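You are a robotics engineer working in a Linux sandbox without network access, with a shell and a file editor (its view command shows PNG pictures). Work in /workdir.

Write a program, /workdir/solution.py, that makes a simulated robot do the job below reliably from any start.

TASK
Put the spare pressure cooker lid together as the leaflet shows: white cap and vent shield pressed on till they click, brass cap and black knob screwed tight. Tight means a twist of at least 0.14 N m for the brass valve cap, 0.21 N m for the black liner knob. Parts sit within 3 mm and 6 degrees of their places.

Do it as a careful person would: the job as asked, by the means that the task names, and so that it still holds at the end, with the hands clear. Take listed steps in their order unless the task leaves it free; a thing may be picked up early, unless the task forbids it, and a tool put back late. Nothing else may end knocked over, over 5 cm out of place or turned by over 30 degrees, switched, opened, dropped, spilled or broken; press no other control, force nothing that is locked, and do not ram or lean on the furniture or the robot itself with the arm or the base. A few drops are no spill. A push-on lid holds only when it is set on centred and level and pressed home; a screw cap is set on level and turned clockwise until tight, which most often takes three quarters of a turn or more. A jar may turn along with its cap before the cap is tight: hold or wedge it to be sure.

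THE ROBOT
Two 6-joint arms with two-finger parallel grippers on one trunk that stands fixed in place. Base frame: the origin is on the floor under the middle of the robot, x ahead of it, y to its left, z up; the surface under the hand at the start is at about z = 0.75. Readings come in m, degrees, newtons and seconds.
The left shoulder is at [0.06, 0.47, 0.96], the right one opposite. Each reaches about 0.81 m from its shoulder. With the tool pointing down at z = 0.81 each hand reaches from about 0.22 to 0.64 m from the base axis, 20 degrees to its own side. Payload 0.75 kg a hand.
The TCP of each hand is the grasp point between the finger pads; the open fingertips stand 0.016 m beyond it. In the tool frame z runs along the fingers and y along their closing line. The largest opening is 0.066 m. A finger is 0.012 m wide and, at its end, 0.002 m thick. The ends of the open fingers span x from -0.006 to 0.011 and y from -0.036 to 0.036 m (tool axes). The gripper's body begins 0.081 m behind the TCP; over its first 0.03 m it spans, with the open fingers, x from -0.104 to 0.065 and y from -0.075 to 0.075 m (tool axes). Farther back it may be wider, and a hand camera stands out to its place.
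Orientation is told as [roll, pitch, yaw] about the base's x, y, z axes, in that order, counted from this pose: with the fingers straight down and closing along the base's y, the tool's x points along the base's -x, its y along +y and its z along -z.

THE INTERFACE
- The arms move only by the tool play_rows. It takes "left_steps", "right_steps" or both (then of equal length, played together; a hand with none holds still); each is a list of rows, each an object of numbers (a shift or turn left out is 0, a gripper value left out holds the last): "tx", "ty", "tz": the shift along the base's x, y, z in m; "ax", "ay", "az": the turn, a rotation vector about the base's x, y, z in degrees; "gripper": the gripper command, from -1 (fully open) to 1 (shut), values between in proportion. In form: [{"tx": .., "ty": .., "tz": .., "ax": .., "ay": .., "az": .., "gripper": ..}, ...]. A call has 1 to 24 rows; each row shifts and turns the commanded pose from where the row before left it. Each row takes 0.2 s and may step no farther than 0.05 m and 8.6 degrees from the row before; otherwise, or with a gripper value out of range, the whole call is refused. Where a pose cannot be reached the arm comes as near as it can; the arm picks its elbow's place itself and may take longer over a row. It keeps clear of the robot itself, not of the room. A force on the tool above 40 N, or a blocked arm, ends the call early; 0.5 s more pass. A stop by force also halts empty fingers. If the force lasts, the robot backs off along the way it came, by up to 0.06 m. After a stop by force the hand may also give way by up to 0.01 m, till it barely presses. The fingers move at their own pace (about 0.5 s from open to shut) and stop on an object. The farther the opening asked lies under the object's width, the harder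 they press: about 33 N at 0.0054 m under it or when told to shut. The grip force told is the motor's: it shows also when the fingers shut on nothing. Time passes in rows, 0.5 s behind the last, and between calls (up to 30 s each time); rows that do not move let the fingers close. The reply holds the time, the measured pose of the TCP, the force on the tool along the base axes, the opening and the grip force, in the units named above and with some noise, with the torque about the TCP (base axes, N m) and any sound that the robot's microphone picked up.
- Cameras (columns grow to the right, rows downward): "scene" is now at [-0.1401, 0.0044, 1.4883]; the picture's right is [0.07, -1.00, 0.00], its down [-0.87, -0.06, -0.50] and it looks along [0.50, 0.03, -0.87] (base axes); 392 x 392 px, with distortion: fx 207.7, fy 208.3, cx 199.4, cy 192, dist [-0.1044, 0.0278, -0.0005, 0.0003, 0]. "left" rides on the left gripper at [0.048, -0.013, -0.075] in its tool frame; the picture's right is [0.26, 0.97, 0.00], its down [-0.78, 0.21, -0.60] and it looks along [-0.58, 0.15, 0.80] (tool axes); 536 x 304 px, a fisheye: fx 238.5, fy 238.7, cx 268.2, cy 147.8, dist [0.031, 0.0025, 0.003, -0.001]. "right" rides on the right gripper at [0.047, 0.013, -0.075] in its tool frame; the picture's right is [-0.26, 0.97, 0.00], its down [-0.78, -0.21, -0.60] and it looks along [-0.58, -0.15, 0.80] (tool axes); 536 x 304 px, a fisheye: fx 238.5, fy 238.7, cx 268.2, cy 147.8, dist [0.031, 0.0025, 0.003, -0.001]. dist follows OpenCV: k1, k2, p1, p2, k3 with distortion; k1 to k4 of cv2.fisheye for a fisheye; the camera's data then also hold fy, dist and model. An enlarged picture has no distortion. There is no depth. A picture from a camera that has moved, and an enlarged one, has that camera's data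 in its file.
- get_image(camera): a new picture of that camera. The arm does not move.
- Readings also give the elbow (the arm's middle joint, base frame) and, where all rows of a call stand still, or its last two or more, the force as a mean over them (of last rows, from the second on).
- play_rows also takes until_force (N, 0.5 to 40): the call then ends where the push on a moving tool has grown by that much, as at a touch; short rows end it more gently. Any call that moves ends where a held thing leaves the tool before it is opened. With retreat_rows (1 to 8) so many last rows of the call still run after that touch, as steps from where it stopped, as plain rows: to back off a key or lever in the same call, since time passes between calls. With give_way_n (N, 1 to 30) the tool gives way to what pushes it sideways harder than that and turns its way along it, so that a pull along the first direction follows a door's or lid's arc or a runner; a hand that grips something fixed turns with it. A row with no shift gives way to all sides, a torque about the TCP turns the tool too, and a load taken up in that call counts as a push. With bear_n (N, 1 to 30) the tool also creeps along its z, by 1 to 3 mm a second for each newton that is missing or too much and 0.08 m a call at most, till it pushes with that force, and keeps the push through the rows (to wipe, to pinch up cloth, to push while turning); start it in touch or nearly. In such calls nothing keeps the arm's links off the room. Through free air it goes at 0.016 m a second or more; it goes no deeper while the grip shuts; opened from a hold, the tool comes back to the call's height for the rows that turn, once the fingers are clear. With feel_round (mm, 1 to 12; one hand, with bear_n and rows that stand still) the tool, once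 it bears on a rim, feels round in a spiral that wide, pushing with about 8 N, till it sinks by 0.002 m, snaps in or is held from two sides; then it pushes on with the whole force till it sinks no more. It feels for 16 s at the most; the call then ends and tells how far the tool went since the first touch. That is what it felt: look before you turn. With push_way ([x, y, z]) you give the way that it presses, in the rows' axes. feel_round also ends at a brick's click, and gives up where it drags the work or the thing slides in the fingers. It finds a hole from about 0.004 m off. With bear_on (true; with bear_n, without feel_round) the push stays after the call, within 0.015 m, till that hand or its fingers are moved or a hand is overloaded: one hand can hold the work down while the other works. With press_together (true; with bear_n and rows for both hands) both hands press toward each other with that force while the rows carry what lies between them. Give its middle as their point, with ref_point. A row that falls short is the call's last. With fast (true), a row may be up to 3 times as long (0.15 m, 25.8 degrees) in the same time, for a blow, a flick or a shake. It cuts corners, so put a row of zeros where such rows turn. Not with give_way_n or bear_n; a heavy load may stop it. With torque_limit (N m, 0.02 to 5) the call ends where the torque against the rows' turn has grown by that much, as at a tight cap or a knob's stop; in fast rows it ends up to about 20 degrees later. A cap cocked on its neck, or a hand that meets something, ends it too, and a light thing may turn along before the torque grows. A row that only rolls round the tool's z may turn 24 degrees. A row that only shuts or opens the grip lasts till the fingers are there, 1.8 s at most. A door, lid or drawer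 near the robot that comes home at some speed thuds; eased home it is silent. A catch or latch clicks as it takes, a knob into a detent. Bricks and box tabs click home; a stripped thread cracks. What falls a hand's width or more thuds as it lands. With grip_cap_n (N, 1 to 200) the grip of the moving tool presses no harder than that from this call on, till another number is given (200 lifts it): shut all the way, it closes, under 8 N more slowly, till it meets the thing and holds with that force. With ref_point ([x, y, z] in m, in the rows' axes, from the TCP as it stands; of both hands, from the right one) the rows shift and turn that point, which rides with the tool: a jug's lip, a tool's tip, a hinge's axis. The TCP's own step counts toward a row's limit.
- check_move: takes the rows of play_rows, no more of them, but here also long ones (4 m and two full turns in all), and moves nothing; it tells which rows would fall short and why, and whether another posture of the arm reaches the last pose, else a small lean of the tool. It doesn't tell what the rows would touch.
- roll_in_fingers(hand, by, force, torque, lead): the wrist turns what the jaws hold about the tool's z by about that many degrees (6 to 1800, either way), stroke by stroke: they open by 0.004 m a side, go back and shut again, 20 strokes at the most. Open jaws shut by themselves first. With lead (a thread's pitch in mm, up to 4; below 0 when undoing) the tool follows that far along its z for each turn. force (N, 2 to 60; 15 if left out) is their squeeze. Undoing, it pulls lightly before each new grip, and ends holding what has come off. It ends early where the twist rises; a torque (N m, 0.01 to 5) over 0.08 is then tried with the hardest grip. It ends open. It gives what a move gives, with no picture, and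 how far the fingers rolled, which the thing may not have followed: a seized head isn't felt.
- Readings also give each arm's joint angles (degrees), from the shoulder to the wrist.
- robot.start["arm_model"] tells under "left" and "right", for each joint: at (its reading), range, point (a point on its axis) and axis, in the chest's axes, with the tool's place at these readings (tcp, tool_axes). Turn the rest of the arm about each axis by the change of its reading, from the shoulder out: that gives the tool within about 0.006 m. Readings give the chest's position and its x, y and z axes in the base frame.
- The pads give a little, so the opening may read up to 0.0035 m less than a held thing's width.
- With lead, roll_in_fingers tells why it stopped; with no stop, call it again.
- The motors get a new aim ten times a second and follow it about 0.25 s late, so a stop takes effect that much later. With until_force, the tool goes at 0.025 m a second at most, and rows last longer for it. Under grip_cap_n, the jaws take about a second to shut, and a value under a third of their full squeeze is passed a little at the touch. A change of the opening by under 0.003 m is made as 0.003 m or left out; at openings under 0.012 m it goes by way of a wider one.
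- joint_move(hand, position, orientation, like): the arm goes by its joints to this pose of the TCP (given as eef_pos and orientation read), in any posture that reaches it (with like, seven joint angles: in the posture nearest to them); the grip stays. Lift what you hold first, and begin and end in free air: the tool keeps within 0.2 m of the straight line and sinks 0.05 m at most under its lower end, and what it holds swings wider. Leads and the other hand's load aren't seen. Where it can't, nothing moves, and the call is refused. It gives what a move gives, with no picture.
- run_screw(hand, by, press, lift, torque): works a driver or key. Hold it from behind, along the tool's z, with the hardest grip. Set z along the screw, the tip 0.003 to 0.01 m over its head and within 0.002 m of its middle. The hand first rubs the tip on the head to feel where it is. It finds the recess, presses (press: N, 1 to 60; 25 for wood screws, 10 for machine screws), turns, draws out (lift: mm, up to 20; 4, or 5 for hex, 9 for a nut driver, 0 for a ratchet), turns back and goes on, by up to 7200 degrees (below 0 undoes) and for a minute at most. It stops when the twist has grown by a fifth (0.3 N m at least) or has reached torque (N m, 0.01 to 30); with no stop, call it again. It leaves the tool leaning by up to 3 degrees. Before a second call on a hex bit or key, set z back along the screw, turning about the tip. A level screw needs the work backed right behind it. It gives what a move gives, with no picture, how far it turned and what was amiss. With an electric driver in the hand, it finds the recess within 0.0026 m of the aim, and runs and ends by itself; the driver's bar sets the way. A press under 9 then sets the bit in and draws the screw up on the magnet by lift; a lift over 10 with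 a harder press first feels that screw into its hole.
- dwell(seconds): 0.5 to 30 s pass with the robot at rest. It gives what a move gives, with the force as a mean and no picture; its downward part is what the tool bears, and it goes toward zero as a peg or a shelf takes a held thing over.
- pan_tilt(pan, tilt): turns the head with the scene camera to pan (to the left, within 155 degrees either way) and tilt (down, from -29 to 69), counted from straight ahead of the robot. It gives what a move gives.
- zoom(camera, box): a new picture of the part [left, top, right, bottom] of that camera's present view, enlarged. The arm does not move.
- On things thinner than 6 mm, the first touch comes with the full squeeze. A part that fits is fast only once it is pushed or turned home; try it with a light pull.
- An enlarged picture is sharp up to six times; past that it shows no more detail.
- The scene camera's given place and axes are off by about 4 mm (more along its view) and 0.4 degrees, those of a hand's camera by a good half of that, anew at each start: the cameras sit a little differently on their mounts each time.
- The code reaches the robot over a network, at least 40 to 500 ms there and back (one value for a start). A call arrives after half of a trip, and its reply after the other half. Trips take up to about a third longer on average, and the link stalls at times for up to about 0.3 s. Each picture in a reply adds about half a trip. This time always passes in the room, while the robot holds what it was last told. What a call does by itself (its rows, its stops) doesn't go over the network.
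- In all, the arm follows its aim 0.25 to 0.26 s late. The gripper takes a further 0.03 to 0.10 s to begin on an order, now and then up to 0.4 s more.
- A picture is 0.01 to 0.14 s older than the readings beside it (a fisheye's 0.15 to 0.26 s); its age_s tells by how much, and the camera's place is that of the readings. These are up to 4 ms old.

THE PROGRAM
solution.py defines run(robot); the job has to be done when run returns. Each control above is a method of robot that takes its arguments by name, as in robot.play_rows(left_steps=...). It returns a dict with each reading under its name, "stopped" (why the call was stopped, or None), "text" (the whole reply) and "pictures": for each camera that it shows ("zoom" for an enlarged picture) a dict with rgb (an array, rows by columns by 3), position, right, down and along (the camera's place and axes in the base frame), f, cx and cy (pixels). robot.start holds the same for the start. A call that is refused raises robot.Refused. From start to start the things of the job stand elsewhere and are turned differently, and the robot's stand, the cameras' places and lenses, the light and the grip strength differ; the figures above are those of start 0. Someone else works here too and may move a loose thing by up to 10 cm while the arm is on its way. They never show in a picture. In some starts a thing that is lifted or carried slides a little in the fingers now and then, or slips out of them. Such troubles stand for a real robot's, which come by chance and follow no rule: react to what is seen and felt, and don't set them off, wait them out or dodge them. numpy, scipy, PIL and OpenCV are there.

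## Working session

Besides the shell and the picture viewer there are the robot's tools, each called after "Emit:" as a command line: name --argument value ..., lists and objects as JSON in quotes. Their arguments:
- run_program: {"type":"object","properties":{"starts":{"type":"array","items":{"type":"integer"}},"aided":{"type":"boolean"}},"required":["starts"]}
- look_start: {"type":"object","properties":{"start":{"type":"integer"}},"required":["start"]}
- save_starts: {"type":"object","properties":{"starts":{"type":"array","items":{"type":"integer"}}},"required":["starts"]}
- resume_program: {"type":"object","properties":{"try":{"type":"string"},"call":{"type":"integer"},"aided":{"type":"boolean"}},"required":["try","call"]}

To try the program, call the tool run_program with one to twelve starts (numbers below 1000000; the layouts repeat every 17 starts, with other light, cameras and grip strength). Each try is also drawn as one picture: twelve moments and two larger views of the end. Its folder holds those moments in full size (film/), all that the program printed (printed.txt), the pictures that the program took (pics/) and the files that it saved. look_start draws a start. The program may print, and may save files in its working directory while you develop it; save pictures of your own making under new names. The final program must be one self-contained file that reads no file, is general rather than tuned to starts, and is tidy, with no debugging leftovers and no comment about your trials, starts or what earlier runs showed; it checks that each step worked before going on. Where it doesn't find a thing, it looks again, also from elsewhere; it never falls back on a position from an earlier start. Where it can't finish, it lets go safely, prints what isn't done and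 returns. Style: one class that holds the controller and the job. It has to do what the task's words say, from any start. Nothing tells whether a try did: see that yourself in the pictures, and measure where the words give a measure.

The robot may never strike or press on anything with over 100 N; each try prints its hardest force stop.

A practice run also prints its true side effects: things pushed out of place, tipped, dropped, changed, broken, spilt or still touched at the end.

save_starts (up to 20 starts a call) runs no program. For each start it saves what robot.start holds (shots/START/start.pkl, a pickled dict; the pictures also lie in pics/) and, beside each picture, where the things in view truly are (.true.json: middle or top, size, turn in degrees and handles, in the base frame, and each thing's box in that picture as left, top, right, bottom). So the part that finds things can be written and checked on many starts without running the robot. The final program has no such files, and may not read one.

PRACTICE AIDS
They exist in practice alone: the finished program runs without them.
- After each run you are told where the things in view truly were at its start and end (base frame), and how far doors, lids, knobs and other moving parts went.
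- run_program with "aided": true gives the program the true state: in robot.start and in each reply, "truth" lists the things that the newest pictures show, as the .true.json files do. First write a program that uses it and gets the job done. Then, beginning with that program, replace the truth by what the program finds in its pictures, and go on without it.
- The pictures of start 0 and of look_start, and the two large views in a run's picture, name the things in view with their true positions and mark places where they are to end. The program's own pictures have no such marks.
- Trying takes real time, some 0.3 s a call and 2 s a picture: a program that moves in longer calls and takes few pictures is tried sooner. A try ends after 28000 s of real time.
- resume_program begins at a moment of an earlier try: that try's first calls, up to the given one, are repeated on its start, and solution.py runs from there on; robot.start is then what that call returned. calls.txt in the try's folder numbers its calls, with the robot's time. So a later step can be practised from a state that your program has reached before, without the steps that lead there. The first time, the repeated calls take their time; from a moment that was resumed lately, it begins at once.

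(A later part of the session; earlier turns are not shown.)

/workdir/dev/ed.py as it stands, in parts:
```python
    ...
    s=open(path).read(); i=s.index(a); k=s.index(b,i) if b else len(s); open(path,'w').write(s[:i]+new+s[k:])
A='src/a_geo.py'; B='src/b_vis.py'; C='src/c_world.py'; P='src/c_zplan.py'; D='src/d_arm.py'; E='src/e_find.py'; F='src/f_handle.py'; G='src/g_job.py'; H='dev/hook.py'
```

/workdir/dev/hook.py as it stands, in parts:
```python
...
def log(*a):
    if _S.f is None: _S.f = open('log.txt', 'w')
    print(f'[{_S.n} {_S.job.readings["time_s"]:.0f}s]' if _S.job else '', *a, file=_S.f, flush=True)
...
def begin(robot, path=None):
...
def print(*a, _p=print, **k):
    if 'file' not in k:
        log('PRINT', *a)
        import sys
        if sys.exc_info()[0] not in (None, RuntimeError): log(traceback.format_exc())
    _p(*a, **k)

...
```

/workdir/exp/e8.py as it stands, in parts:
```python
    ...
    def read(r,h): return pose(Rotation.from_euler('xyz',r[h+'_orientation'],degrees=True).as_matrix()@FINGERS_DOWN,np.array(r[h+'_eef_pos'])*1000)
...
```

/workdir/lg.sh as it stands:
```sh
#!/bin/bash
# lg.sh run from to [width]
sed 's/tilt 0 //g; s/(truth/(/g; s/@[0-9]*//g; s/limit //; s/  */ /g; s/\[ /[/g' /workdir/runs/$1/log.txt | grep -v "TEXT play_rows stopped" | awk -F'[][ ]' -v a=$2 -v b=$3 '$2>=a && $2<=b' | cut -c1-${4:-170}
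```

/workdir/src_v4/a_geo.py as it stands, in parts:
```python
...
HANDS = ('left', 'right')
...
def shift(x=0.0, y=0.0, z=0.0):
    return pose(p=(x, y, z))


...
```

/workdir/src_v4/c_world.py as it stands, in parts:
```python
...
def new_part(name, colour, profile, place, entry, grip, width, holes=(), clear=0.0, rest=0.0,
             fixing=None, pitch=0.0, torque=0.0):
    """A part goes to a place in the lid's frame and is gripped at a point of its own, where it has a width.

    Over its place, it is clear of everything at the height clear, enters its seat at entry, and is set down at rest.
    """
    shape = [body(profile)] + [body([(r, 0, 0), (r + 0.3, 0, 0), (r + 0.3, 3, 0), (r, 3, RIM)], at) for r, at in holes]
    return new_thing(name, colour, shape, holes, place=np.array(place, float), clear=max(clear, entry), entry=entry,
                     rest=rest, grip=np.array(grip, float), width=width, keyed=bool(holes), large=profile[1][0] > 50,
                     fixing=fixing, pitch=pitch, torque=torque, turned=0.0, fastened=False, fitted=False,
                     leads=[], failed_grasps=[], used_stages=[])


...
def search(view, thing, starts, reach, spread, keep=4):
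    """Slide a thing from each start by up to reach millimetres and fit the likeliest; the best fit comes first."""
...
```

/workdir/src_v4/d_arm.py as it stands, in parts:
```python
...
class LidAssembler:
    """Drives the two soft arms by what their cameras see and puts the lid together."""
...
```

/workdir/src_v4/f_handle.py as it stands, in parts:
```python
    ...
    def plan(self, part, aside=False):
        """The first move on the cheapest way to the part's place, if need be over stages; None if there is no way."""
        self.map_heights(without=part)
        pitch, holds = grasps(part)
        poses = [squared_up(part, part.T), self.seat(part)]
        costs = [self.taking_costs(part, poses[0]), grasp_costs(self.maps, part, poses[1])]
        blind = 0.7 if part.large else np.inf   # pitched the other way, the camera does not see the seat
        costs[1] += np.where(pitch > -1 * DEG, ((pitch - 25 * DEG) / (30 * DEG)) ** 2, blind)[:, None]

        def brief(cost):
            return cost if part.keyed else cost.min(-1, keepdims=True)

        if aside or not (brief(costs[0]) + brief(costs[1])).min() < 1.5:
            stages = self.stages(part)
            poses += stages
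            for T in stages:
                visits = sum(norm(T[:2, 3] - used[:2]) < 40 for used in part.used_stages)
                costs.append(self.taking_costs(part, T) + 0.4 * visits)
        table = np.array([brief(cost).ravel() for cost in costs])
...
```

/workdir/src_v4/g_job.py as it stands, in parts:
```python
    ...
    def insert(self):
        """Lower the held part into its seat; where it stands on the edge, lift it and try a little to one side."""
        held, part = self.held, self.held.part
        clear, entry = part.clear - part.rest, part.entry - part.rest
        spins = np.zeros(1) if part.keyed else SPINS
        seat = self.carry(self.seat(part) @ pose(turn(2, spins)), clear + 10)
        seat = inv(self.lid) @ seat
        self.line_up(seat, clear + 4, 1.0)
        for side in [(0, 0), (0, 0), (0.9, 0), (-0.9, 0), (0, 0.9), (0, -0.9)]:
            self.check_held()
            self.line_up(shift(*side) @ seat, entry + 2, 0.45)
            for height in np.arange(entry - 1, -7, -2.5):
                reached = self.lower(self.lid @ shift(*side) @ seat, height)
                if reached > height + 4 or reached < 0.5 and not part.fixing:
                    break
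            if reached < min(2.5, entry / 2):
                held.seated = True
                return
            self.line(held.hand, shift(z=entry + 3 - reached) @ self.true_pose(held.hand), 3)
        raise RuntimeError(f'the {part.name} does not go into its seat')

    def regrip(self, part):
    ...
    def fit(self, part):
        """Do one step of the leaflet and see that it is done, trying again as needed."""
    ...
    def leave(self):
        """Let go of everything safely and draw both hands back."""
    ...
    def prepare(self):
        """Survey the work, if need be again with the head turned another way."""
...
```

```bash
cd /workdir && cp final_v4.py solution.py; ./lg.sh 064_start3003 195 300 190 | cut -c1-175; grep calib runs/064_start3003/log.txt
```

```text
[195 413s] lower to 0.5 push 0 -> 1.5 [0.7 -0.1 1.5 -0.2 -0.2 0.1] F [-1.1 -0.5 3.7] M [0.08 0.12 0.06]
[196 414s] lower to -2.0 push 0 -> -0.1 [0.7 -0.1 -0.1 -0.3 -0.1 0. ] F [-4. 4.4 1.8] M [-0.15 -0.06 -0.01]
[197 416s] lower to -4.5 push 0 -> -0.9 [1.3 -0.5 -0.9 -0.3 -0.3 -0.2] F [-3.6 3.6 4.8] M [-0.04 0.02 0.03]
[198 418s] lower to 0.0 push 4 -> -0.2 [-0.1 0.1 -0.2 0.1 -0. -0.2] F [0.8 -1.1 6.1] M [0.11 -0.09 -0.06]
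[199 419s] TEXT play_rows heard: snap
[199 419s] lower to 0.0 push 6 -> -1.2 [-0.3 1.1 -1.2 0.1 0.2 -0.2] F [4.9 -4.9 6.9] M [0.14 -0.06 -0.07]
[200 421s] lower to 0.0 push 0 -> 0.1 [-0.3 -0.1 0.1 0.2 0. -0.2] F [-8.7 8.6 2.4] M [-0.13 -0.17 -0.07]
[201 422s] fingers 36.5 -> 37.1 F 0.0
[201 422s] released ( [568. 34. 823.] yaw 125.0 )
[203 424s] lidfit 0.62 [-0.05 0.15 -0.39 -0.02 0.15 -0.02]
[203 424s] SITS white cap 0.4 score 0.66 col 1.00 [0.1 -0.2 0.4 -0.1 -0.4 0. ] ( [568. 34. 823.] yaw 125.0 ) ( [538. 80. 797.] yaw -90.0 )
[203 424s] FITTED white cap real 278
[205 430s] board [567.8 75.6 761.9] lean 0.0 az 16 yaw -0.3
[205 430s] inspect plunger True [346.1 136.3 763.5] lean 0.7 ( [343. 138. 763.] yaw -131.0 )
[205 430s] PLAN plunger left last pitch 20 q pick [-41. 33. 101. -27. 48. 105.] put [-43. 41. 75. 3. 44. -7.] [487.3 76.7 797.7] lean 0.3 az -167 yaw 89.3
[206 432s] fingers 26.0 -> 25.9 F 0.1
[210 442s] loose 0.76 [-1.25 -1.97 0.04 0.01 0.33 0.02]
[212 444s] loose 0.77 [0.59 -0.15 0.14 0.03 -0.08 0. ]
[212 444s] settle 0x 1.3 [-0.5 -0.2 -2.1 -0.2 -0.1 0.1] 
[213 447s] settle 0x 0.2 [-0. -0.2 0.1 0.1 -0.1 0.4] 
[214 448s] fingers 0.0 -> 8.4 F 33.0
[216 450s] held 0.76 [0.09 0.1 -0.7 -0. -0.07 0.02]
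[220 458s] held 0.77 [0.12 -0.02 -0.02 0.05 0.2 -0.02]
[221 458s] lidfit 0.50 [0.26 -0.67 0.38 -0.18 0.05 0.04]
[227 469s] settle 5x 0.9 [0.9 -0.1 -0.1 -0.4 -0.4 0.3] 
[228 469s] held 0.76 [0.02 -0. -0.04 -0. -0.01 -0. ]
[229 469s] lidfit 0.50 [0.1 -0.01 0.08 -0.02 -0.09 0.13]
[237 483s] settle 8x 1.6 [0.8 -1.3 -0. -0. -0.5 0. ] 
[238 484s] lower to 11.0 push 0 -> 11.3 [0.4 1.3 11.3 0.1 0.3 0.2] F [-7.6 6. 2.4] M [0.13 0.18 -0.05]
[239 486s] lower to 8.5 push 0 -> 11.5 [1.6 -0.2 11.5 -0. -0.3 0.1] F [0.9 -0.9 3.6] M [-0.02 0.08 0.03]
[240 488s] lower to 6.0 push 0 -> 10.5 [1.4 -0.9 10.5 -0.3 -0.4 -0. ] F [1.4 -2.2 8.5] M [0.13 0.22 -0.03]
[242 489s] held 0.76 [0.04 0.01 -0.03 -0.04 1.94 0.02]
[243 489s] lidfit 0.53 [-0.08 -0.03 -0.12 -0.04 -0.06 -0.03]
[251 503s] settle 8x 0.5 [-0. -0.2 -0.7 -0.1 0.1 -0.2] 
[252 504s] lower to 11.0 push 0 -> 11.2 [-0.5 0.1 11.2 0.2 0.2 0.2] F [-7.4 6.4 2. ] M [-0.06 -0.05 0. ]
[253 506s] lower to 8.5 push 0 -> 10.9 [0.8 -0.3 10.9 0.1 -0.2 0.1] F [-1.2 0.8 3.3] M [0.05 0.18 0.03]
[254 507s] lower to 6.0 push 0 -> 10.4 [1.5 -1.2 10.4 -0.1 -0.5 0.1] F [0.6 -1.4 8.4] M [0.26 0.22 -0.05]
[256 509s] held 0.75 [0.12 -0. -0.15 -0.08 2.53 0.04]
[257 509s] lidfit 0.50 [0.11 -0.09 0.19 0.06 0.02 0.05]
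[260 515s] settle 3x 0.3 [0.3 0. -0.1 0.1 -0. -0. ] 
[261 517s] lower to 11.0 push 0 -> 11.4 [0.6 0.9 11.4 0.1 -0. 0.4] F [0.5 0.5 2.5] M [0.05 0.19 0.02]
[262 518s] lower to 8.5 push 0 -> 10.6 [0.4 -0.1 10.6 -0.1 0. 0.2] F [-4.1 3.4 5.8] M [-0.09 -0.04 0.01]
[263 520s] lower to 6.0 push 0 -> 10.5 [0.2 -0.3 10.5 -0.1 0. 0.4] F [-2.5 2.9 8.4] M [0.18 0.28 0. ]
[265 522s] held 0.78 [-0.03 -0.02 0.16 0.07 0.29 -0.04]
[266 522s] lidfit 0.50 [0.18 -0.09 -0.06 0.03 0.04 -0. ]
[272 532s] settle 6x 0.3 [0.1 -0.1 -0.4 -0. 0.4 0. ] 
[273 534s] lower to 11.0 push 0 -> 11.0 [0.7 -0.5 11. 0.1 -0.4 0.1] F [-6.4 5.3 0. ] M [-0.08 -0.2 -0.03]
[274 535s] lower to 8.5 push 0 -> 9.7 [0.9 -0.1 9.7 0.1 -0.1 0.4] F [-7.9 7.7 1.1] M [-0.14 -0.08 0.05]
[275 537s] lower to 6.0 push 0 -> 9.9 [1.6 -0.7 9.9 0. -0.4 -0. ] F [-9.3 7.4 5.5] M [-0.04 -0.16 -0.01]
[276 538s] lower to 3.5 push 0 -> 9.8 [2.1 -1.2 9.8 -0.3 -0.4 0.4] F [-6.8 5.3 9.2] M [0. 0.04 -0.01]
[278 540s] held 0.76 [0.08 0.02 -0.02 0.05 3.07 -0.02]
[279 540s] lidfit 0.52 [0.32 -0.02 -0.34 0.23 0.02 0.09]
[287 554s] settle 8x 0.8 [-0. 0.7 -0.5 0.1 0. 0.1] 
[288 556s] lower to 11.0 push 0 -> 12.4 [0.8 -0.3 12.4 -0.1 0. 0.2] F [-4.8 4.2 1. ] M [-0.13 -0.07 0.04]
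[289 557s] lower to 8.5 push 0 -> 9.8 [-0.1 -0.2 9.8 -0.1 0.2 0. ] F [-3.1 2.5 3.4] M [-0.08 -0.02 0.03]
[290 559s] lower to 6.0 push 0 -> 7.3 [-0.8 -0.1 7.3 -0.3 0.2 0. ] F [0.4 -0.1 2.7] M [0.06 0.06 -0.02]
[291 560s] lower to 3.5 push 0 -> 3.7 [-0.7 -0.3 3.7 -0.2 0.1 -0.1] F [-2.2 1. 2.2] M [-0.02 -0.11 -0.03]
[292 562s] lower to 1.0 push 0 -> 2.0 [-0.2 -0.9 2. -0.4 -0.1 -0. ] F [1.4 -0.9 2.4] M [0.04 0.11 0.03]
[293 563s] lower to -1.5 push 0 -> 0.5 [-0.2 -0.4 0.5 -0.3 -0.2 0.2] F [-2.3 0.9 4.3] M [0.01 0.13 -0.02]
[294 565s] lower to -4.0 push 0 -> 0.3 [0.1 -0.9 0.3 -0.3 -0.4 -0. ] F [-8.4 6.3 5.9] M [-0.12 -0.1 0.04]
[295 566s] fingers 26.0 -> 25.5 F 0.1
[295 566s] released ( [487. 79. 811.] yaw -53.0 )
[297 569s] lidfit 0.48 [-0.52 0.11 0.14 -0.15 0.18 -0.23]
[297 569s] SITS plunger -0.0 score 0.59 col 1.00 [0.2 -0.1 -0. 0.5 0.4 0. ] ( [487. 79. 811.] yaw -53.0 ) ( [538. 80. 797.] yaw -90.0 )
[297 569s] FITTED plunger real 391
[61 133s] calib [539.3  75.1 796. ] lean 0.0 az 0 yaw -0.7 (truth [538.  80. 797.] tilt 0 yaw -90.0 @61) [-1.64 -0.27  0.02  2.8  -2.11  0.96  0.41  0.68  1.28] [-0.23 -0.06 -0.4  -1.22  1.5  -0.63  0.57  0.58  0.57] {'scene': array([0.97, 0.98, 1.05]), 'right': array([0.95, 0.99, 1.07]), 'left': array([0.95, 0.98, 1.08])}
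```

```bash
cd /workdir && ./lg.sh 064_start3002 100 200 190 | cut -c1-165
```

```text
[100 242s] loose 0.73 [-1.27 1.42 -1.36 -0. 0.05 -0.3 ]
[102 244s] loose 0.72 [0.08 -0.23 0.53 0.01 -0.2 0.05]
[103 246s] settle 1x 0.9 [0.8 -0.1 0.7 0.2 -0.1 0.2] 
[104 248s] settle 0x 0.5 [0.1 -0.3 -0.7 -0.2 -0.1 0.1] 
[105 249s] fingers 0.0 -> 11.0 F 30.5
[107 251s] held 0.83 [0.02 -0.17 -0.43 0.12 1.06 -0.07]
[111 261s] held 0.79 [-0.18 -0.05 0.43 0.06 0.03 -0.08]
[112 261s] lidfit 0.63 [0.11 -0.91 0.32 -0.43 0.06 -0.37]
[115 266s] settle 2x 0.4 [-0.4 -0.1 -0.2 0. -0.1 0.1] 
[116 266s] held 0.79 [-0. 0. -0.01 -0.02 0.06 0.04]
[117 266s] lidfit 0.62 [0.2 -0.22 0.08 0.01 0.02 0. ]
[118 268s] settle 1x 0.3 [-0.3 0.1 0. 0.1 -0.3 0.2] 
[119 270s] lower to 9.7 push 0 -> 11.2 [0.7 0.9 11.2 -0.1 -0.2 0.1] F [-4.9 -3.2 3. ] M [-0.11 -0.02 0. ]
[120 271s] lower to 7.2 push 0 -> 10.3 [1. 1.3 10.3 -0.1 -0.5 0.1] F [-2.5 -1. 3.6] M [-0.08 -0.05 0.01]
[121 273s] lower to 4.7 push 0 -> 9.8 [1.2 1.7 9.8 0.3 -0.2 0.1] F [-7.6 -3.3 5. ] M [-0.06 -0.02 -0.22]
[123 274s] held 0.78 [-0.02 -0. 0.07 0.01 -0.03 -0.02]
[124 274s] lidfit 0.64 [-0.16 0.24 0.01 -0.01 -0.02 0. ]
[128 281s] settle 3x 0.4 [-0.3 0.3 0.2 -0. 0.5 -0.1] 
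[129 283s] lower to 9.7 push 0 -> 11.0 [0.7 0.3 11. 0.6 -0.2 -0.1] F [-1.8 -2.3 4.2] M [-0.01 -0.02 0.16]
[130 284s] lower to 7.2 push 0 -> 10.6 [0.7 1.1 10.6 0.8 -0.1 -0.2] F [-0.7 0.8 4.2] M [0.08 -0.03 -0.24]
[131 286s] lower to 4.7 push 0 -> 10.5 [0.8 1. 10.5 0.9 0.1 -0.2] F [-2.4 -0.9 5.1] M [0.1 0.02 0.14]
[133 288s] held 0.77 [0.01 -0.01 -0.04 -0.02 0.02 0.05]
[134 288s] lidfit 0.60 [0.1 -0.31 -0.12 0.06 -0.03 -0.07]
[142 300s] settle 8x 0.6 [0.4 -0.2 0.5 -0.2 0.1 -0.1] 
[143 301s] lower to 9.7 push 0 -> 11.1 [0.2 0.4 11.1 0.3 -0.1 0.2] F [-4.5 -3.1 3.7] M [0.06 0.04 -0.03]
[144 303s] lower to 7.2 push 0 -> 10.5 [0.1 1.2 10.5 0.4 0.3 0.2] F [-5.4 -3.5 4.6] M [0.07 -0.05 -0.13]
[145 304s] lower to 4.7 push 0 -> 10.3 [0.1 1.5 10.3 0.1 -0.2 0.5] F [-2.8 -1.3 4.6] M [-0.02 -0.06 -0.02]
[147 306s] held 0.75 [0.01 0.02 -0.03 0.02 0.04 -0.05]
[148 306s] lidfit 0.61 [-0.01 0.09 0.15 -0.03 0.01 0.01]
[150 310s] settle 2x 0.2 [-0.1 -0.2 0.1 0.1 -0.3 -0.4] 
[151 311s] lower to 9.7 push 0 -> 11.5 [-0.1 0.9 11.5 -0.2 -0.2 0. ] F [8.8 5.1 -4.6] M [-0.02 -0.04 0.06]
[152 312s] lower to 7.2 push 0 -> 11.5 [-0.1 1.4 11.5 0.5 0.1 -0. ] F [-0.8 -0.1 6. ] M [0.02 -0.02 -0.02]
[154 314s] held 0.75 [-0.02 -0.01 0.03 -0.01 -0.03 0.02]
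[155 314s] lidfit 0.60 [0.11 -0.06 -0.13 0.06 -0.01 -0.01]
[163 326s] settle 8x 0.9 [-0.4 0.2 1.4 0.2 -0.2 -0.2] 
[164 328s] lower to 9.7 push 0 -> 11.1 [0.1 0.2 11.1 -0.1 0.5 -0. ] F [-5.3 -3.7 2.1] M [0.17 0.08 0.08]
[165 329s] lower to 7.2 push 0 -> 10.0 [0.7 0.5 10. -0.1 0.1 0.2] F [-2.2 -2.8 3.3] M [-0.08 -0.03 -0.17]
[166 331s] lower to 4.7 push 0 -> 9.6 [1.2 0.8 9.6 0.1 -0.3 0.1] F [-3.5 0.2 3.5] M [0. -0.05 -0.21]
[168 333s] held 0.75 [0.02 0.02 -0.02 0.02 -0.03 -0.05]
[169 333s] lidfit 0.61 [-0.3 -0.12 0.26 -0.01 -0.03 -0.17]
[177 345s] settle 8x 0.9 [-0. 0.3 -1.4 -0.5 0.2 0.2] 
[178 347s] lower to 9.7 push 0 -> 11.3 [-0.3 -0.3 11.3 0.4 0.4 -0.3] F [-7.8 -5. 5.1] M [0. 0.01 -0.24]
[179 348s] lower to 7.2 push 0 -> 11.6 [0.7 0.5 11.6 0.5 0.4 -0.1] F [-6.7 -4.7 6.5] M [0.09 0.08 0. ]
[180 350s] PRINT red float: the red float does not go into its seat
[180 350s] RECOVER
[183 354s] INFEASIBLE red float 15 best inf awk [inf] 0.8936634071602112 q [78. 42. 164. -114. 70. -152.] tips 12.4 body -76.2 off plan [-0.8 0.2 -0.4 0.2 -1.2 0.1]
[186 360s] held 0.81 [0.01 -0.02 -0.06 -0.09 0.03 0.19]
[188 364s] settle 1x 0.4 [-0. -0. 0.6 -0.1 -0.2 -0. ] 
[189 366s] lower to 0.0 push 0 -> -0.3 [0.6 0.1 -0.3 0. 0.3 -0.1] F [-2.1 -5.2 3.8] M [0.16 0.12 0.07]
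[190 367s] lower to -2.0 push 0 -> -0.2 [1.1 0.7 -0.2 0.3 0.1 -0.1] F [-4.3 -5.4 4.9] M [-0.1 0. -0.17]
[191 369s] lower to -4.0 push 0 -> 0.1 [1.1 1.3 0.1 0.4 0.1 -0.2] F [-1.3 -6. 6.1] M [0.13 0.13 0.12]
[192 370s] fingers 28.4 -> 28.1 F 0.1
[192 370s] released ( [266. 89. 762.] yaw -69.0 )
[196 380s] board [567.4 30.3 761.9] lean 0.0 az -21 yaw -0.1
[196 380s] inspect red float True [269.8 90.4 760.9] lean 0.4 ( [266. 89. 762.] yaw -69.0 )
[196 380s] PLAN red float right last pitch 35 q pick [62. 48. 78. 42. 35. -74.] put [41. 55. 53. 3. 38. -5.] [570.4 -16.5 800.2] lean 0.4 az 88 yaw -60.5
[197 381s] fingers 28.4 -> 28.1 F 0.0
[200 386s] loose 0.81 [0.15 0.12 0.21 -0.13 -0.07 -0. ]
```

```bash
cd /workdir && cat > tmp/ins.py <<'E'
import glob,re,numpy as np,collections
SIDES=[(0, 0), (0, 0), (0.9, 0), (-0.9, 0), (0, 0.9), (0, -0.9)]
ENT={'red float':10.7,'plunger':12,'white cap':6.5,'brass cap':3.5,'vent shield':12,'black knob':2.6}
res=collections.defaultdict(list)
for f in sorted(glob.glob('runs/0[3-6]*/log.txt')):
    if f<'runs/039': continue
    cur=None
    for l in open(f):
        m=re.search(r'PLAN (.*?) (left|right) (last|stage) pitch (\S+).*\] \[\s*(\S+)\s+(\S+)\s+\S+\s*\] lean',l)
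        if m:
            cur=dict(part=m[1],hand=m[2],pitch=m[4],xy=np.array([float(m[5]),float(m[6])]),desc=[],f=f[5:-8]) if m[3]=='last' and m[1] in ENT else None
            continue
        if cur is None: continue
        m=re.search(r'lower to (\S+) push 0 -> (\S+) \[(.*?)\]',l)
        if m:
            h,r=float(m[1]),float(m[2]); d=np.array(m[3].split(),float)
            if abs(h-(ENT[cur['part']]-1))<.06: cur['desc'].append([])
            if cur['desc']: cur['desc'][-1].append((h,r,d[:2]))
        if ' released' in l or 'PRINT' in l or 'TWIST' in l:
            cur['ok']='PRINT' not in l
            if cur['desc']: res[cur['part']].append(cur)
            cur=None
np.set_printoptions(precision=1,suppress=True)
for part,L in res.items():
    print(part,len(L),sorted(collections.Counter((len(c['desc']) if c['ok'] else 9) for c in L).items()))
    if part not in('red float','plunger'): continue
    A=[];B=[];C=[]
    for c in L:
        rad=c['xy']-np.array([60,470 if c['hand']=='left' else -470]); rad/=np.linalg.norm(rad); tan=np.array([-rad[1],rad[0]])*(1 if c['hand']=='left' else -1)
        R=np.array([rad,tan])
        pts=[R@(D[0][2]+SIDES[k%6]) for k,D in enumerate(c['desc'])]
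        A.append(pts[0])
        if c['ok']:
            ins=[x[2] for x in c['desc'][-1] if 1<x[1]<ENT[part]-3]
            if ins: B.append(R@(np.mean(ins,0)+SIDES[(len(c['desc'])-1)%6]))
        if len(c['desc'])>1: print('  ',c['f'],c['hand'],c['pitch'],c['ok'],*pts,'in:',B[-1] if c['ok'] else '')
    print(' first touch mean',np.mean(A,0).round(2),np.std(A,0).round(2),' inside',np.mean(B,0).round(2),np.std(B,0).round(2))
E
python3 tmp/ins.py
```

```text
red float 62 [(1, 48), (2, 9), (3, 4), (9, 1)]
   039_start102 right 35 True [ 1.1 -0.1] [0.7 0.2] in: [1.3 0.5]
   039_start106 left 35 True [1.6 0.6] [-0.7  0.5] in: [0.1 0.4]
   043_start1005 right 40 True [-0.  -0.4] [-0.3  0.7] in: [0.7 0.2]
   043_start140 left 35 True [1.1 0. ] [-0.5  0.1] in: [1.3 0.2]
   043_start146 right 60 True [ 0.1 -0.4] [ 0.  -0.6] [0.9 0.4] in: [ 1.8 -1.1]
   043_start151 right 35 True [ 1.5 -0.2] [0.1 0.3] in: [ 1.1 -0.1]
   051_start184 right 40 True [ 0.1 -0.2] [-0.4 -0.5] in: [ 0.5 -0.4]
   052_start185 right 35 True [0.3 0.5] [ 0.  -0.8] [ 1.8 -0.1] in: [1.8 0.7]
   053_start186 right 25 True [1.7 0.3] [0.9 0.5] in: [0.4 0.4]
   053_start187 left 35 True [-0.5  0.7] [ 1.5 -0.4] [0.5 1.2] in: [1.  0.5]
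   056_start2011 right 25 True [-0.5  0. ] [-0.4 -0.3] [1.9 0.2] in: [1.2 0. ]
   062_start2019 right 35 True [ 1.3 -0.8] [ 0.3 -0.2] in: [0.9 0.5]
   064_start3002 right 60 False [ 1.1 -0.2] [0.7 0.2] [1.1 0.4] [-0.1 -1.3] [ 0.8 -0.8] [-1.   0.7] in: 
   064_start3002 right 35 True [-0.3  0.4] [ 0.6 -0.4] in: [1.1 0.5]
 first touch mean [0.4 0. ] [0.7 0.5]  inside [0.9 0.2] [0.3 0.5]
white cap 61 [(1, 57), (2, 4)]
plunger 60 [(1, 41), (2, 16), (5, 3)]
   039_start103 right 20 True [1.2 0.3] [-0.3 -1.1] in: [0.2 0.1]
   039_start113 left 20 True [0.4 0.5] [-1.   0.3] in: [ 0.9 -0.4]
   039_start118 right 20 True [0.1 0.4] [ 0.1 -1.3] in: [ 0.3 -0.3]
   039_start77 right 60 True [ 0.7 -0.2] [-0.5  0.2] in: [0.  0.4]
   041_start129 left 25 True [ 1.2 -0.5] [0.9 0.4] in: [-0.3  0.5]
   041_start133 right 20 True [2.1 0.2] [-0.5  0.2] in: [-0.3  0.3]
   043_start146 left 25 True [1.6 0.1] [-1.  -0.2] in: [-0.8 -0.2]
   043_start148 right 25 True [-1.2 -0.2] [-0.3  0.3] in: [-0.1  0.1]
   051_start181 left 20 True [-0.5  0.9] [-0.2 -0.3] in: [-0.6  0.2]
   052_start185 left 25 True [1.6 0.5] [0.8 0.5] in: [-0.1  0.1]
   052_start186 right 25 True [ 0.6 -0.7] [-0.2  0.4] in: [-0.1 -0. ]
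   053_start185 left 25 True [-0.6  0.1] [-0.7 -0.9] in: [-0.3 -0.2]
   060_start2020 right 20 True [-0.1 -0.4] [-1.4  0.4] in: [-0.7 -0.1]
   062_start2011 right 20 True [1.3 0.1] [-0.1 -0.6] in: [-0.4 -0.3]
   062_start2018 right 25 True [-0.3  0.4] [-0.2 -0.2] in: [-0.3  0. ]
   062_start2019 left 25 True [ 0.8 -0.3] [-0.6  0.3] [1.4 0.9] [-1.1 -0.3] [-2.4  1.2] in: [-1. -0.]
   062_start2021 left 25 True [0.2 1.2] [1.1 0.5] [-0.3  0.4] [-1.  -0.7] [-1.6  0.5] in: [-0.6  0.9]
   062_start2022 right 20 True [-0.3  0.4] [-1.4  0.8] in: [-0.3  0.4]
   064_start3003 left 20 True [-0.6  1.2] [-0.4 -0.3] [0.5 1.7] [ 0.2 -0.5] [0.2 1. ] in: [-0.7 -0. ]
 first touch mean [0.1 0. ] [0.8 0.5]  inside [-0.  0.] [0.5 0.3]
brass cap 59 [(1, 50), (2, 4), (3, 1), (4, 2), (9, 2)]
vent shield 57 [(1, 41), (2, 8), (3, 3), (4, 5)]
black knob 55 [(1, 53), (2, 1), (3, 1)]
```

```bash
cd /workdir && python3 - <<'E'
def sub(p,old,new):
    p='src/'+p; s=open(p).read(); assert s.count(old)==1,(p,old,s.count(old)); open(p,'w').write(s.replace(old,new))
sub('c_world.py','leads=[], failed_grasps=[], used_stages=[])','leads=[], failed_grasps=[], used_stages=[], missed_by=[])')
sub('g_job.py','''        for side in [(0, 0), (0, 0), (0.9, 0), (-0.9, 0), (0, 0.9), (0, -0.9)]:
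''','''        near, far = [(0.9, 0), (-0.9, 0), (0, 0.9), (0, -0.9)], [(-1.1, 1.1), (-1.1, -1.1), (1.1, -1.1), (1.1, 1.1)]
        for side in [(0, 0), (0, 0)] + (far if part.missed_by.count(held.hand) % 2 else near):
''')
sub('g_job.py','''        raise RuntimeError(f'the {part.name} does not go into its seat')
''','''        part.missed_by.append(held.hand)
        raise RuntimeError(f'the {part.name} does not go into its seat')
''')
sub('f_handle.py','''blind)[:, None]

''','''blind)[:, None]
        costs[1] += np.array([part.missed_by.count(hand) for hand in HANDS])[:, None, None]

''')
E
./build.sh; python3 tmp/lint.py
cat > exp/bias.py <<'E'
_line_up, _lower_, _insert = LidAssembler.line_up, LidAssembler.lower, LidAssembler.insert
_S.first, _S.bias = {}, np.eye(4)
def _ins(s):
    p, h = s.held.part, s.held.hand
    first = _S.first.setdefault(p.name, h)
    size = {'red float': 2.0, 'plunger': 2.0 if _S.mild else 3.5, 'white cap': 0, 'brass cap': 0}[p.name]
    _S.bias = shift(*(size * _S.way)) if h == first else np.eye(4)
    log('INSERT', p.name, h, _S.bias[:2, 3])
    try: return _insert(s)
    finally: _S.bias = np.eye(4)
LidAssembler.insert = _ins
LidAssembler.line_up = lambda s, seat, *a: _line_up(s, _S.bias @ seat, *a)
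LidAssembler.lower = lambda s, T, *a: _lower_(s, _S.bias @ T, *a)
def run(robot):
    random = np.random.default_rng(int(1e4 * robot.start['left_eef_pos'][0]))
    a = random.uniform(0, 2 * np.pi); _S.way = np.array([np.cos(a), np.sin(a)]); _S.mild = random.uniform() < .5
    j = begin(robot)
    j.prepare()
    try:
        for part in j.parts[:3]: j.fit(part)
    except RuntimeError as e: print(e)
    j.leave()
E
./build.sh dev/hook.py exp/bias.py
```

```text
unused method __init__
unused run
attrs never read []
2078 lines; longest [120, 120, 120, 120, 120] over 120: 0
['        """Let each hand look at the lid from several postures, to learn how its readings differ from the truth."""']
```

Emit:
run_program --starts '[3003,3002,3000,3004,3008,3009]' --aided true

```text
start 3003: the program ran to its end; ended at 762 s after 435 calls; force stops 0; side effects: none; picture: runs/065_start3003/film.png
truly, at the start (base frame, m): red float middle [0.435, 0.394, 0.774], turned 43.0 degrees; safety valve plunger middle [0.343, 0.138, 0.763], turned -131.0 degrees; blue sealing ring middle [0.605, 0.458, 0.772], turned -78.0 degrees; aluminum liner plate middle [0.611, -0.216, 0.771], turned -146.0 degrees; white float cap middle [0.347, 0.066, 0.757], turned 144.0 degrees; brass valve cap middle [0.429, -0.116, 0.776], turned -54.0 degrees; vent shield middle [0.334, -0.193, 0.762], turned 156.0 degrees; black liner knob middle [0.38, -0.264, 0.767], turned -164.0 degrees; spare cooker lid middle [0.538, 0.08, 0.797], turned -90.0 degrees; green prep board middle [0.563, 0.08, 0.762], turned -90.0 degrees
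truly, at the end (base frame, m): red float middle [0.568, 0.034, 0.811], turned -57.0 degrees; safety valve plunger middle [0.486, 0.08, 0.811], turned -179.0 degrees; blue sealing ring middle [0.598, 0.411, 0.772], turned -79.0 degrees; aluminum liner plate middle [0.611, -0.216, 0.771], turned -146.0 degrees; white float cap middle [0.568, 0.034, 0.823], turned 112.0 degrees; brass valve cap middle [0.429, -0.116, 0.776], turned -54.0 degrees; vent shield middle [0.334, -0.193, 0.762], turned 156.0 degrees; black liner knob middle [0.38, -0.264, 0.767], turned -163.0 degrees; tray divider middle [0.373, 0.841, 0.788], turned -90.0 degrees; tray divider middle [0.338, 0.841, 0.788], turned -90.0 degrees
plunger: the plunger does not go into its seat
plunger: the plunger does not go into its seat

start 3002: the program ran to its end; ended at 641 s after 360 calls; force stops 0; side effects: none; picture: runs/065_start3002/film.png
truly, at the start (base frame, m): red float middle [0.373, -0.02, 0.756], turned 93.0 degrees; safety valve plunger middle [0.381, 0.039, 0.763], turned 77.0 degrees; blue sealing ring middle [0.569, 0.405, 0.772], turned -81.0 degrees; aluminum liner plate middle [0.642, -0.252, 0.771], turned -1.0 degrees; white float cap middle [0.415, 0.183, 0.769], turned 122.0 degrees; brass valve cap middle [0.36, 0.096, 0.763], turned -84.0 degrees; vent shield middle [0.342, -0.106, 0.762], turned 168.0 degrees; black liner knob middle [0.349, -0.295, 0.76], turned 152.0 degrees; spare cooker lid middle [0.538, 0.03, 0.797], turned -90.0 degrees; green prep board middle [0.563, 0.03, 0.762], turned -90.0 degrees
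truly, at the end (base frame, m): red float middle [0.567, -0.016, 0.811], turned 22.0 degrees; safety valve plunger middle [0.485, 0.031, 0.811], turned 38.0 degrees; blue sealing ring middle [0.569, 0.405, 0.772], turned -81.0 degrees; aluminum liner plate middle [0.642, -0.252, 0.771], turned -1.0 degrees; white float cap middle [0.567, -0.016, 0.823], turned 55.0 degrees; brass valve cap middle [0.36, 0.096, 0.763], turned -84.0 degrees; vent shield middle [0.342, -0.106, 0.762], turned 168.0 degrees; black liner knob middle [0.349, -0.295, 0.76], turned 152.0 degrees; tray divider middle [0.373, 0.791, 0.788], turned -90.0 degrees; tray divider middle [0.338, 0.791, 0.788], turned -90.0 degrees
red float: the red float does not go into its seat

start 3000: the program ran to its end; ended at 937 s after 467 calls; force stops 0; side effects: none; picture: runs/065_start3000/film.png
truly, at the start (base frame, m): red float middle [0.337, 0.018, 0.762], turned -12.0 degrees; safety valve plunger middle [0.359, -0.123, 0.763], turned 50.0 degrees; blue sealing ring middle [0.598, 0.185, 0.772], turned 165.0 degrees; aluminum liner plate middle [0.61, -0.441, 0.771], turned 142.0 degrees; white float cap middle [0.396, -0.119, 0.769], turned -134.0 degrees; brass valve cap middle [0.371, -0.3, 0.763], turned 86.0 degrees; vent shield middle [0.43, -0.23, 0.774], turned -128.0 degrees; black liner knob middle [0.367, -0.411, 0.76], turned 7.0 degrees; spare cooker lid middle [0.538, -0.07, 0.797], turned -90.0 degrees; green prep board middle [0.563, -0.07, 0.762], turned -90.0 degrees
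truly, at the end (base frame, m): red float middle [0.568, -0.116, 0.811], turned 5.0 degrees; safety valve plunger middle [0.487, -0.07, 0.811], turned 99.0 degrees; blue sealing ring middle [0.598, 0.185, 0.772], turned 165.0 degrees; aluminum liner plate middle [0.61, -0.441, 0.771], turned 141.0 degrees; white float cap middle [0.568, -0.116, 0.823], turned -87.0 degrees; brass valve cap middle [0.371, -0.3, 0.763], turned 86.0 degrees; vent shield middle [0.43, -0.23, 0.774], turned -128.0 degrees; black liner knob middle [0.367, -0.411, 0.76], turned 7.0 degrees; tray divider middle [0.373, 0.691, 0.788], turned -90.0 degrees; tray divider middle [0.338, 0.691, 0.788], turned -90.0 degrees; linen tray middle [0.583, 0.691, 0.775], turned -90.0 degrees
plunger: the plunger does not go into its seat
plunger: the plunger does not go into its seat

start 3004: the program ran to its end; ended at 637 s after 373 calls; force stops 0; side effects: none; picture: runs/065_start3004/film.png
truly, at the start (base frame, m): red float middle [0.438, 0.228, 0.774], turned -118.0 degrees; safety valve plunger middle [0.36, -0.093, 0.763], turned 53.0 degrees; blue sealing ring middle [0.581, 0.304, 0.772], turned -100.0 degrees; aluminum liner plate middle [0.569, -0.25, 0.771], turned -74.0 degrees; white float cap middle [0.36, 0.043, 0.757], turned -81.0 degrees; brass valve cap middle [0.35, -0.024, 0.764], turned 167.0 degrees; vent shield middle [0.352, -0.184, 0.762], turned 116.0 degrees; black liner knob middle [0.383, -0.367, 0.768], turned -44.0 degrees; spare cooker lid middle [0.538, -0.02, 0.797], turned -90.0 degrees; green prep board middle [0.563, -0.02, 0.762], turned -90.0 degrees
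truly, at the end (base frame, m): red float middle [0.569, -0.065, 0.811], turned 143.0 degrees; safety valve plunger middle [0.486, -0.02, 0.811], turned 92.0 degrees; blue sealing ring middle [0.581, 0.304, 0.772], turned -100.0 degrees; aluminum liner plate middle [0.569, -0.25, 0.771], turned -74.0 degrees; white float cap middle [0.569, -0.065, 0.823], turned -60.0 degrees; brass valve cap middle [0.35, -0.024, 0.764], turned 167.0 degrees; vent shield middle [0.352, -0.184, 0.762], turned 116.0 degrees; black liner knob middle [0.383, -0.367, 0.768], turned -44.0 degrees; tray divider middle [0.373, 0.74, 0.788], turned -90.0 degrees; tray divider middle [0.338, 0.74, 0.788], turned -90.0 degrees; linen tray middle [0.583, 0.741, 0.775], turned -90.0 degrees
plunger: the plunger does not go into its seat

start 3008: the program ran to its end; ended at 539 s after 337 calls; force stops 0; side effects: none; picture: runs/065_start3008/film.png
truly, at the start (base frame, m): red float middle [0.36, -0.053, 0.762], turned 103.0 degrees; safety valve plunger middle [0.386, -0.269, 0.763], turned 148.0 degrees; blue sealing ring middle [0.599, 0.295, 0.772], turned 93.0 degrees; aluminum liner plate middle [0.683, -0.389, 0.771], turned -173.0 degrees; white float cap middle [0.381, -0.017, 0.757], turned 171.0 degrees; brass valve cap middle [0.455, -0.372, 0.776], turned 113.0 degrees; vent shield middle [0.366, -0.317, 0.763], turned 86.0 degrees; black liner knob middle [0.435, -0.501, 0.767], turned 106.0 degrees; spare cooker lid middle [0.538, -0.07, 0.797], turned -90.0 degrees; green prep board middle [0.563, -0.07, 0.762], turned -90.0 degrees
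truly, at the end (base frame, m): red float middle [0.568, -0.115, 0.811], turned 140.0 degrees; safety valve plunger middle [0.487, -0.069, 0.811], turned 59.0 degrees; blue sealing ring middle [0.599, 0.295, 0.772], turned 93.0 degrees; aluminum liner plate middle [0.683, -0.389, 0.771], turned -173.0 degrees; white float cap middle [0.568, -0.115, 0.823], turned -164.0 degrees; brass valve cap middle [0.455, -0.372, 0.776], turned 113.0 degrees; vent shield middle [0.366, -0.317, 0.763], turned 86.0 degrees; black liner knob middle [0.435, -0.501, 0.767], turned 106.0 degrees; tray divider middle [0.373, 0.691, 0.788], turned -90.0 degrees; tray divider middle [0.338, 0.691, 0.788], turned -90.0 degrees; linen tray middle [0.583, 0.691, 0.775], turned -90.0 degrees
plunger: the plunger does not go into its seat

start 3009: the program ran to its end; ended at 746 s after 380 calls; force stops 0; side effects: none; picture: runs/065_start3009/film.png
truly, at the start (base frame, m): red float middle [0.37, 0.121, 0.762], turned -53.0 degrees; safety valve plunger middle [0.347, -0.219, 0.763], turned -154.0 degrees; blue sealing ring middle [0.603, 0.408, 0.772], turned 79.0 degrees; aluminum liner plate middle [0.648, -0.308, 0.771], turned -8.0 degrees; white float cap middle [0.395, 0.038, 0.769], turned 148.0 degrees; brass valve cap middle [0.456, -0.164, 0.776], turned 66.0 degrees; vent shield middle [0.347, -0.237, 0.762], turned 35.0 degrees; black liner knob middle [0.366, -0.382, 0.76], turned -46.0 degrees; spare cooker lid middle [0.538, 0.03, 0.797], turned -90.0 degrees; green prep board middle [0.563, 0.03, 0.762], turned -90.0 degrees
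truly, at the end (base frame, m): red float middle [0.567, -0.016, 0.811], turned 93.0 degrees; safety valve plunger middle [0.485, 0.031, 0.811], turned -56.0 degrees; blue sealing ring middle [0.603, 0.408, 0.772], turned 79.0 degrees; aluminum liner plate middle [0.648, -0.308, 0.771], turned -8.0 degrees; white float cap middle [0.567, -0.016, 0.823], turned 169.0 degrees; brass valve cap middle [0.456, -0.164, 0.776], turned 66.0 degrees; vent shield middle [0.335, 0.092, 0.763], turned 179.0 degrees; black liner knob middle [0.366, -0.382, 0.76], turned -46.0 degrees; tray divider middle [0.373, 0.791, 0.788], turned -90.0 degrees; tray divider middle [0.338, 0.791, 0.788], turned -90.0 degrees
red float: the red float does not go into its seat
```

```bash
cd /workdir && cp final_v4.py solution.py; for s in 3003 3002 3000 3004 3008 3009; do echo == $s; ./lg.sh 065_start$s 0 999 150 | grep "INSERT\|PRINT\|STOPPED\|PLAN .*\(float\|plunger\)\|lower to 11.0\|lower to 9.7" | awk '/lower to/{n++; next} {if(n)print "    descents",n; n=0; print} END{print "    descents",n}' | cut -c1-110; done
```

```text
== 3003
[91 220s] PLAN red float left last pitch 35 q pick [-30. 30. 112. 45. 53. -130.] put [-43. 53. 57. 12. 36. -20
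[103 242s] INSERT red float left [1.67 1.1 ]
    descents 3
[162 329s] INSERT white cap left [0. 0.]
[187 368s] PLAN plunger left last pitch 20 q pick [-40. 33. 101. -27. 48. 106.] put [-43. 41. 75. 3. 44. -7.] 
[201 393s] INSERT plunger left [2.92 1.93]
    descents 6
[280 508s] PRINT plunger: the plunger does not go into its seat
[295 534s] PLAN plunger left last pitch 20 q pick [-63. 36. 96. 27. 48. -96.] put [-43. 41. 75. 3. 44. -7.] [4
[308 556s] INSERT plunger left [2.92 1.93]
    descents 6
[377 656s] PRINT plunger: the plunger does not go into its seat
[391 684s] PLAN plunger right last pitch 35 q pick [57. 50. 72. 39. 36. -68.] put [52. 57. 50. -0. 38. 1.] [48
[406 714s] INSERT plunger right [0. 0.]
    descents 1
== 3002
[103 243s] PLAN red float right last pitch 60 q pick [65. 45. 84. -40. 43. -90.] put [31. 56. 64. 79. 38. -102
[121 280s] INSERT red float right [-1.66 1.11]
    descents 6
[200 386s] PRINT red float: the red float does not go into its seat
[214 413s] PLAN red float left last pitch 35 q pick [-45. 35. 104. -48. 51. 124.] put [-46. 62. 38. 12. 46. -2
[228 443s] INSERT red float left [0. 0.]
    descents 2
[276 517s] INSERT white cap left [-0. 0.]
[301 554s] PLAN plunger left last pitch 25 q pick [-60. 42. 84. 27. 43. -71.] put [-46. 44. 70. 1. 41. -1.] [4
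[312 570s] INSERT plunger left [-2.91 1.95]
    descents 3
== 3000
[119 313s] PLAN red float right last pitch 25 q pick [66. 44. 82. -27. 40. 63.] put [34. 46. 67. 2. 42. -4.] [
[132 344s] INSERT red float right [-0.96 1.76]
    descents 1
[173 418s] INSERT white cap right [-0. 0.]
[200 467s] PLAN plunger right last pitch 20 q pick [57. 34. 98. -26. 47. 97.] put [43. 41. 73. 2. 45. -3.] [48
[214 490s] INSERT plunger right [-1.68 3.07]
    descents 6
[290 617s] PRINT plunger: the plunger does not go into its seat
[304 645s] PLAN plunger right last pitch 20 q pick [63. 35. 96. -26. 48. 95.] put [43. 41. 73. 1. 45. -3.] [48
[316 665s] INSERT plunger right [-1.68 3.07]
    descents 6
[398 801s] PRINT plunger: the plunger does not go into its seat
[411 828s] PLAN plunger left last pitch 35 q pick [-57. 51. 70. -38. 38. 67.] put [-51. 56. 51. -1. 39. 2.] [4
[427 864s] INSERT plunger left [0. 0.]
    descents 2
== 3004
[93 221s] PLAN red float left stage pitch -0 q pick [-33. 34. 94. -0. 52. -3.] put [-61. 33. 99. 0. 48. -1.] [
[116 260s] PLAN red float right last pitch 30 q pick [63. 49. 74. 31. 39. -64.] put [39. 49. 63. -1. 38. 1.] [
[130 290s] INSERT red float right [0.3 1.98]
    descents 4
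[209 395s] INSERT white cap right [0. 0.]
[240 440s] PLAN plunger right last pitch 25 q pick [62. 37. 94. -34. 48. 100.] put [47. 45. 68. -1. 42. 2.] [4
[253 461s] INSERT plunger right [0.53 3.46]
    descents 6
[320 545s] PRINT plunger: the plunger does not go into its seat
[335 574s] PLAN plunger left last pitch 30 q pick [-59. 50. 70. -26. 36. 49.] put [-49. 49. 62. -3. 39. 6.] [4
[349 601s] INSERT plunger left [0. 0.]
    descents 1
== 3008
[90 206s] PLAN red float right last pitch 25 q pick [62. 41. 88. -33. 44. 85.] put [34. 47. 64. 2. 44. -5.] [5
[101 220s] INSERT red float right [1.59 1.21]
    descents 2
[145 277s] INSERT white cap right [0. 0.]
[172 315s] PLAN plunger right last pitch 20 q pick [41. 28. 109. -24. 49. 118.] put [43. 43. 71. 1. 47. -3.] [
[183 329s] INSERT plunger right [1.59 1.21]
    descents 6
[256 422s] PRINT plunger: the plunger does not go into its seat
[271 451s] PLAN plunger right last pitch 20 q pick [38. 29. 108. 27. 48. -116.] put [43. 43. 70. 0. 47. -3.] [
[281 463s] INSERT plunger right [1.59 1.21]
    descents 4
== 3009
[93 231s] PLAN red float right last pitch 35 q pick [64. 56. 60. -14. 30. 21.] put [41. 55. 54. 4. 37. -7.] [5
[108 263s] INSERT red float right [-2. 0.]
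    descents 6
[200 399s] PRINT red float: the red float does not go into its seat
[215 430s] PLAN red float left last pitch 35 q pick [-61. 48. 77. -43. 35. 75.] put [-46. 63. 37. 13. 47. -22.
[229 462s] INSERT red float left [0. 0.]
    descents 1
[275 542s] INSERT white cap right [-0. 0.]
[306 599s] PLAN none plunger
[337 668s] PLAN plunger right last pitch 30 q pick [56. 30. 111. -38. 52. 129.] put [49. 51. 58. 3. 41. -5.] [
[349 691s] INSERT plunger right [-3.5 0.01]
    descents 1
```

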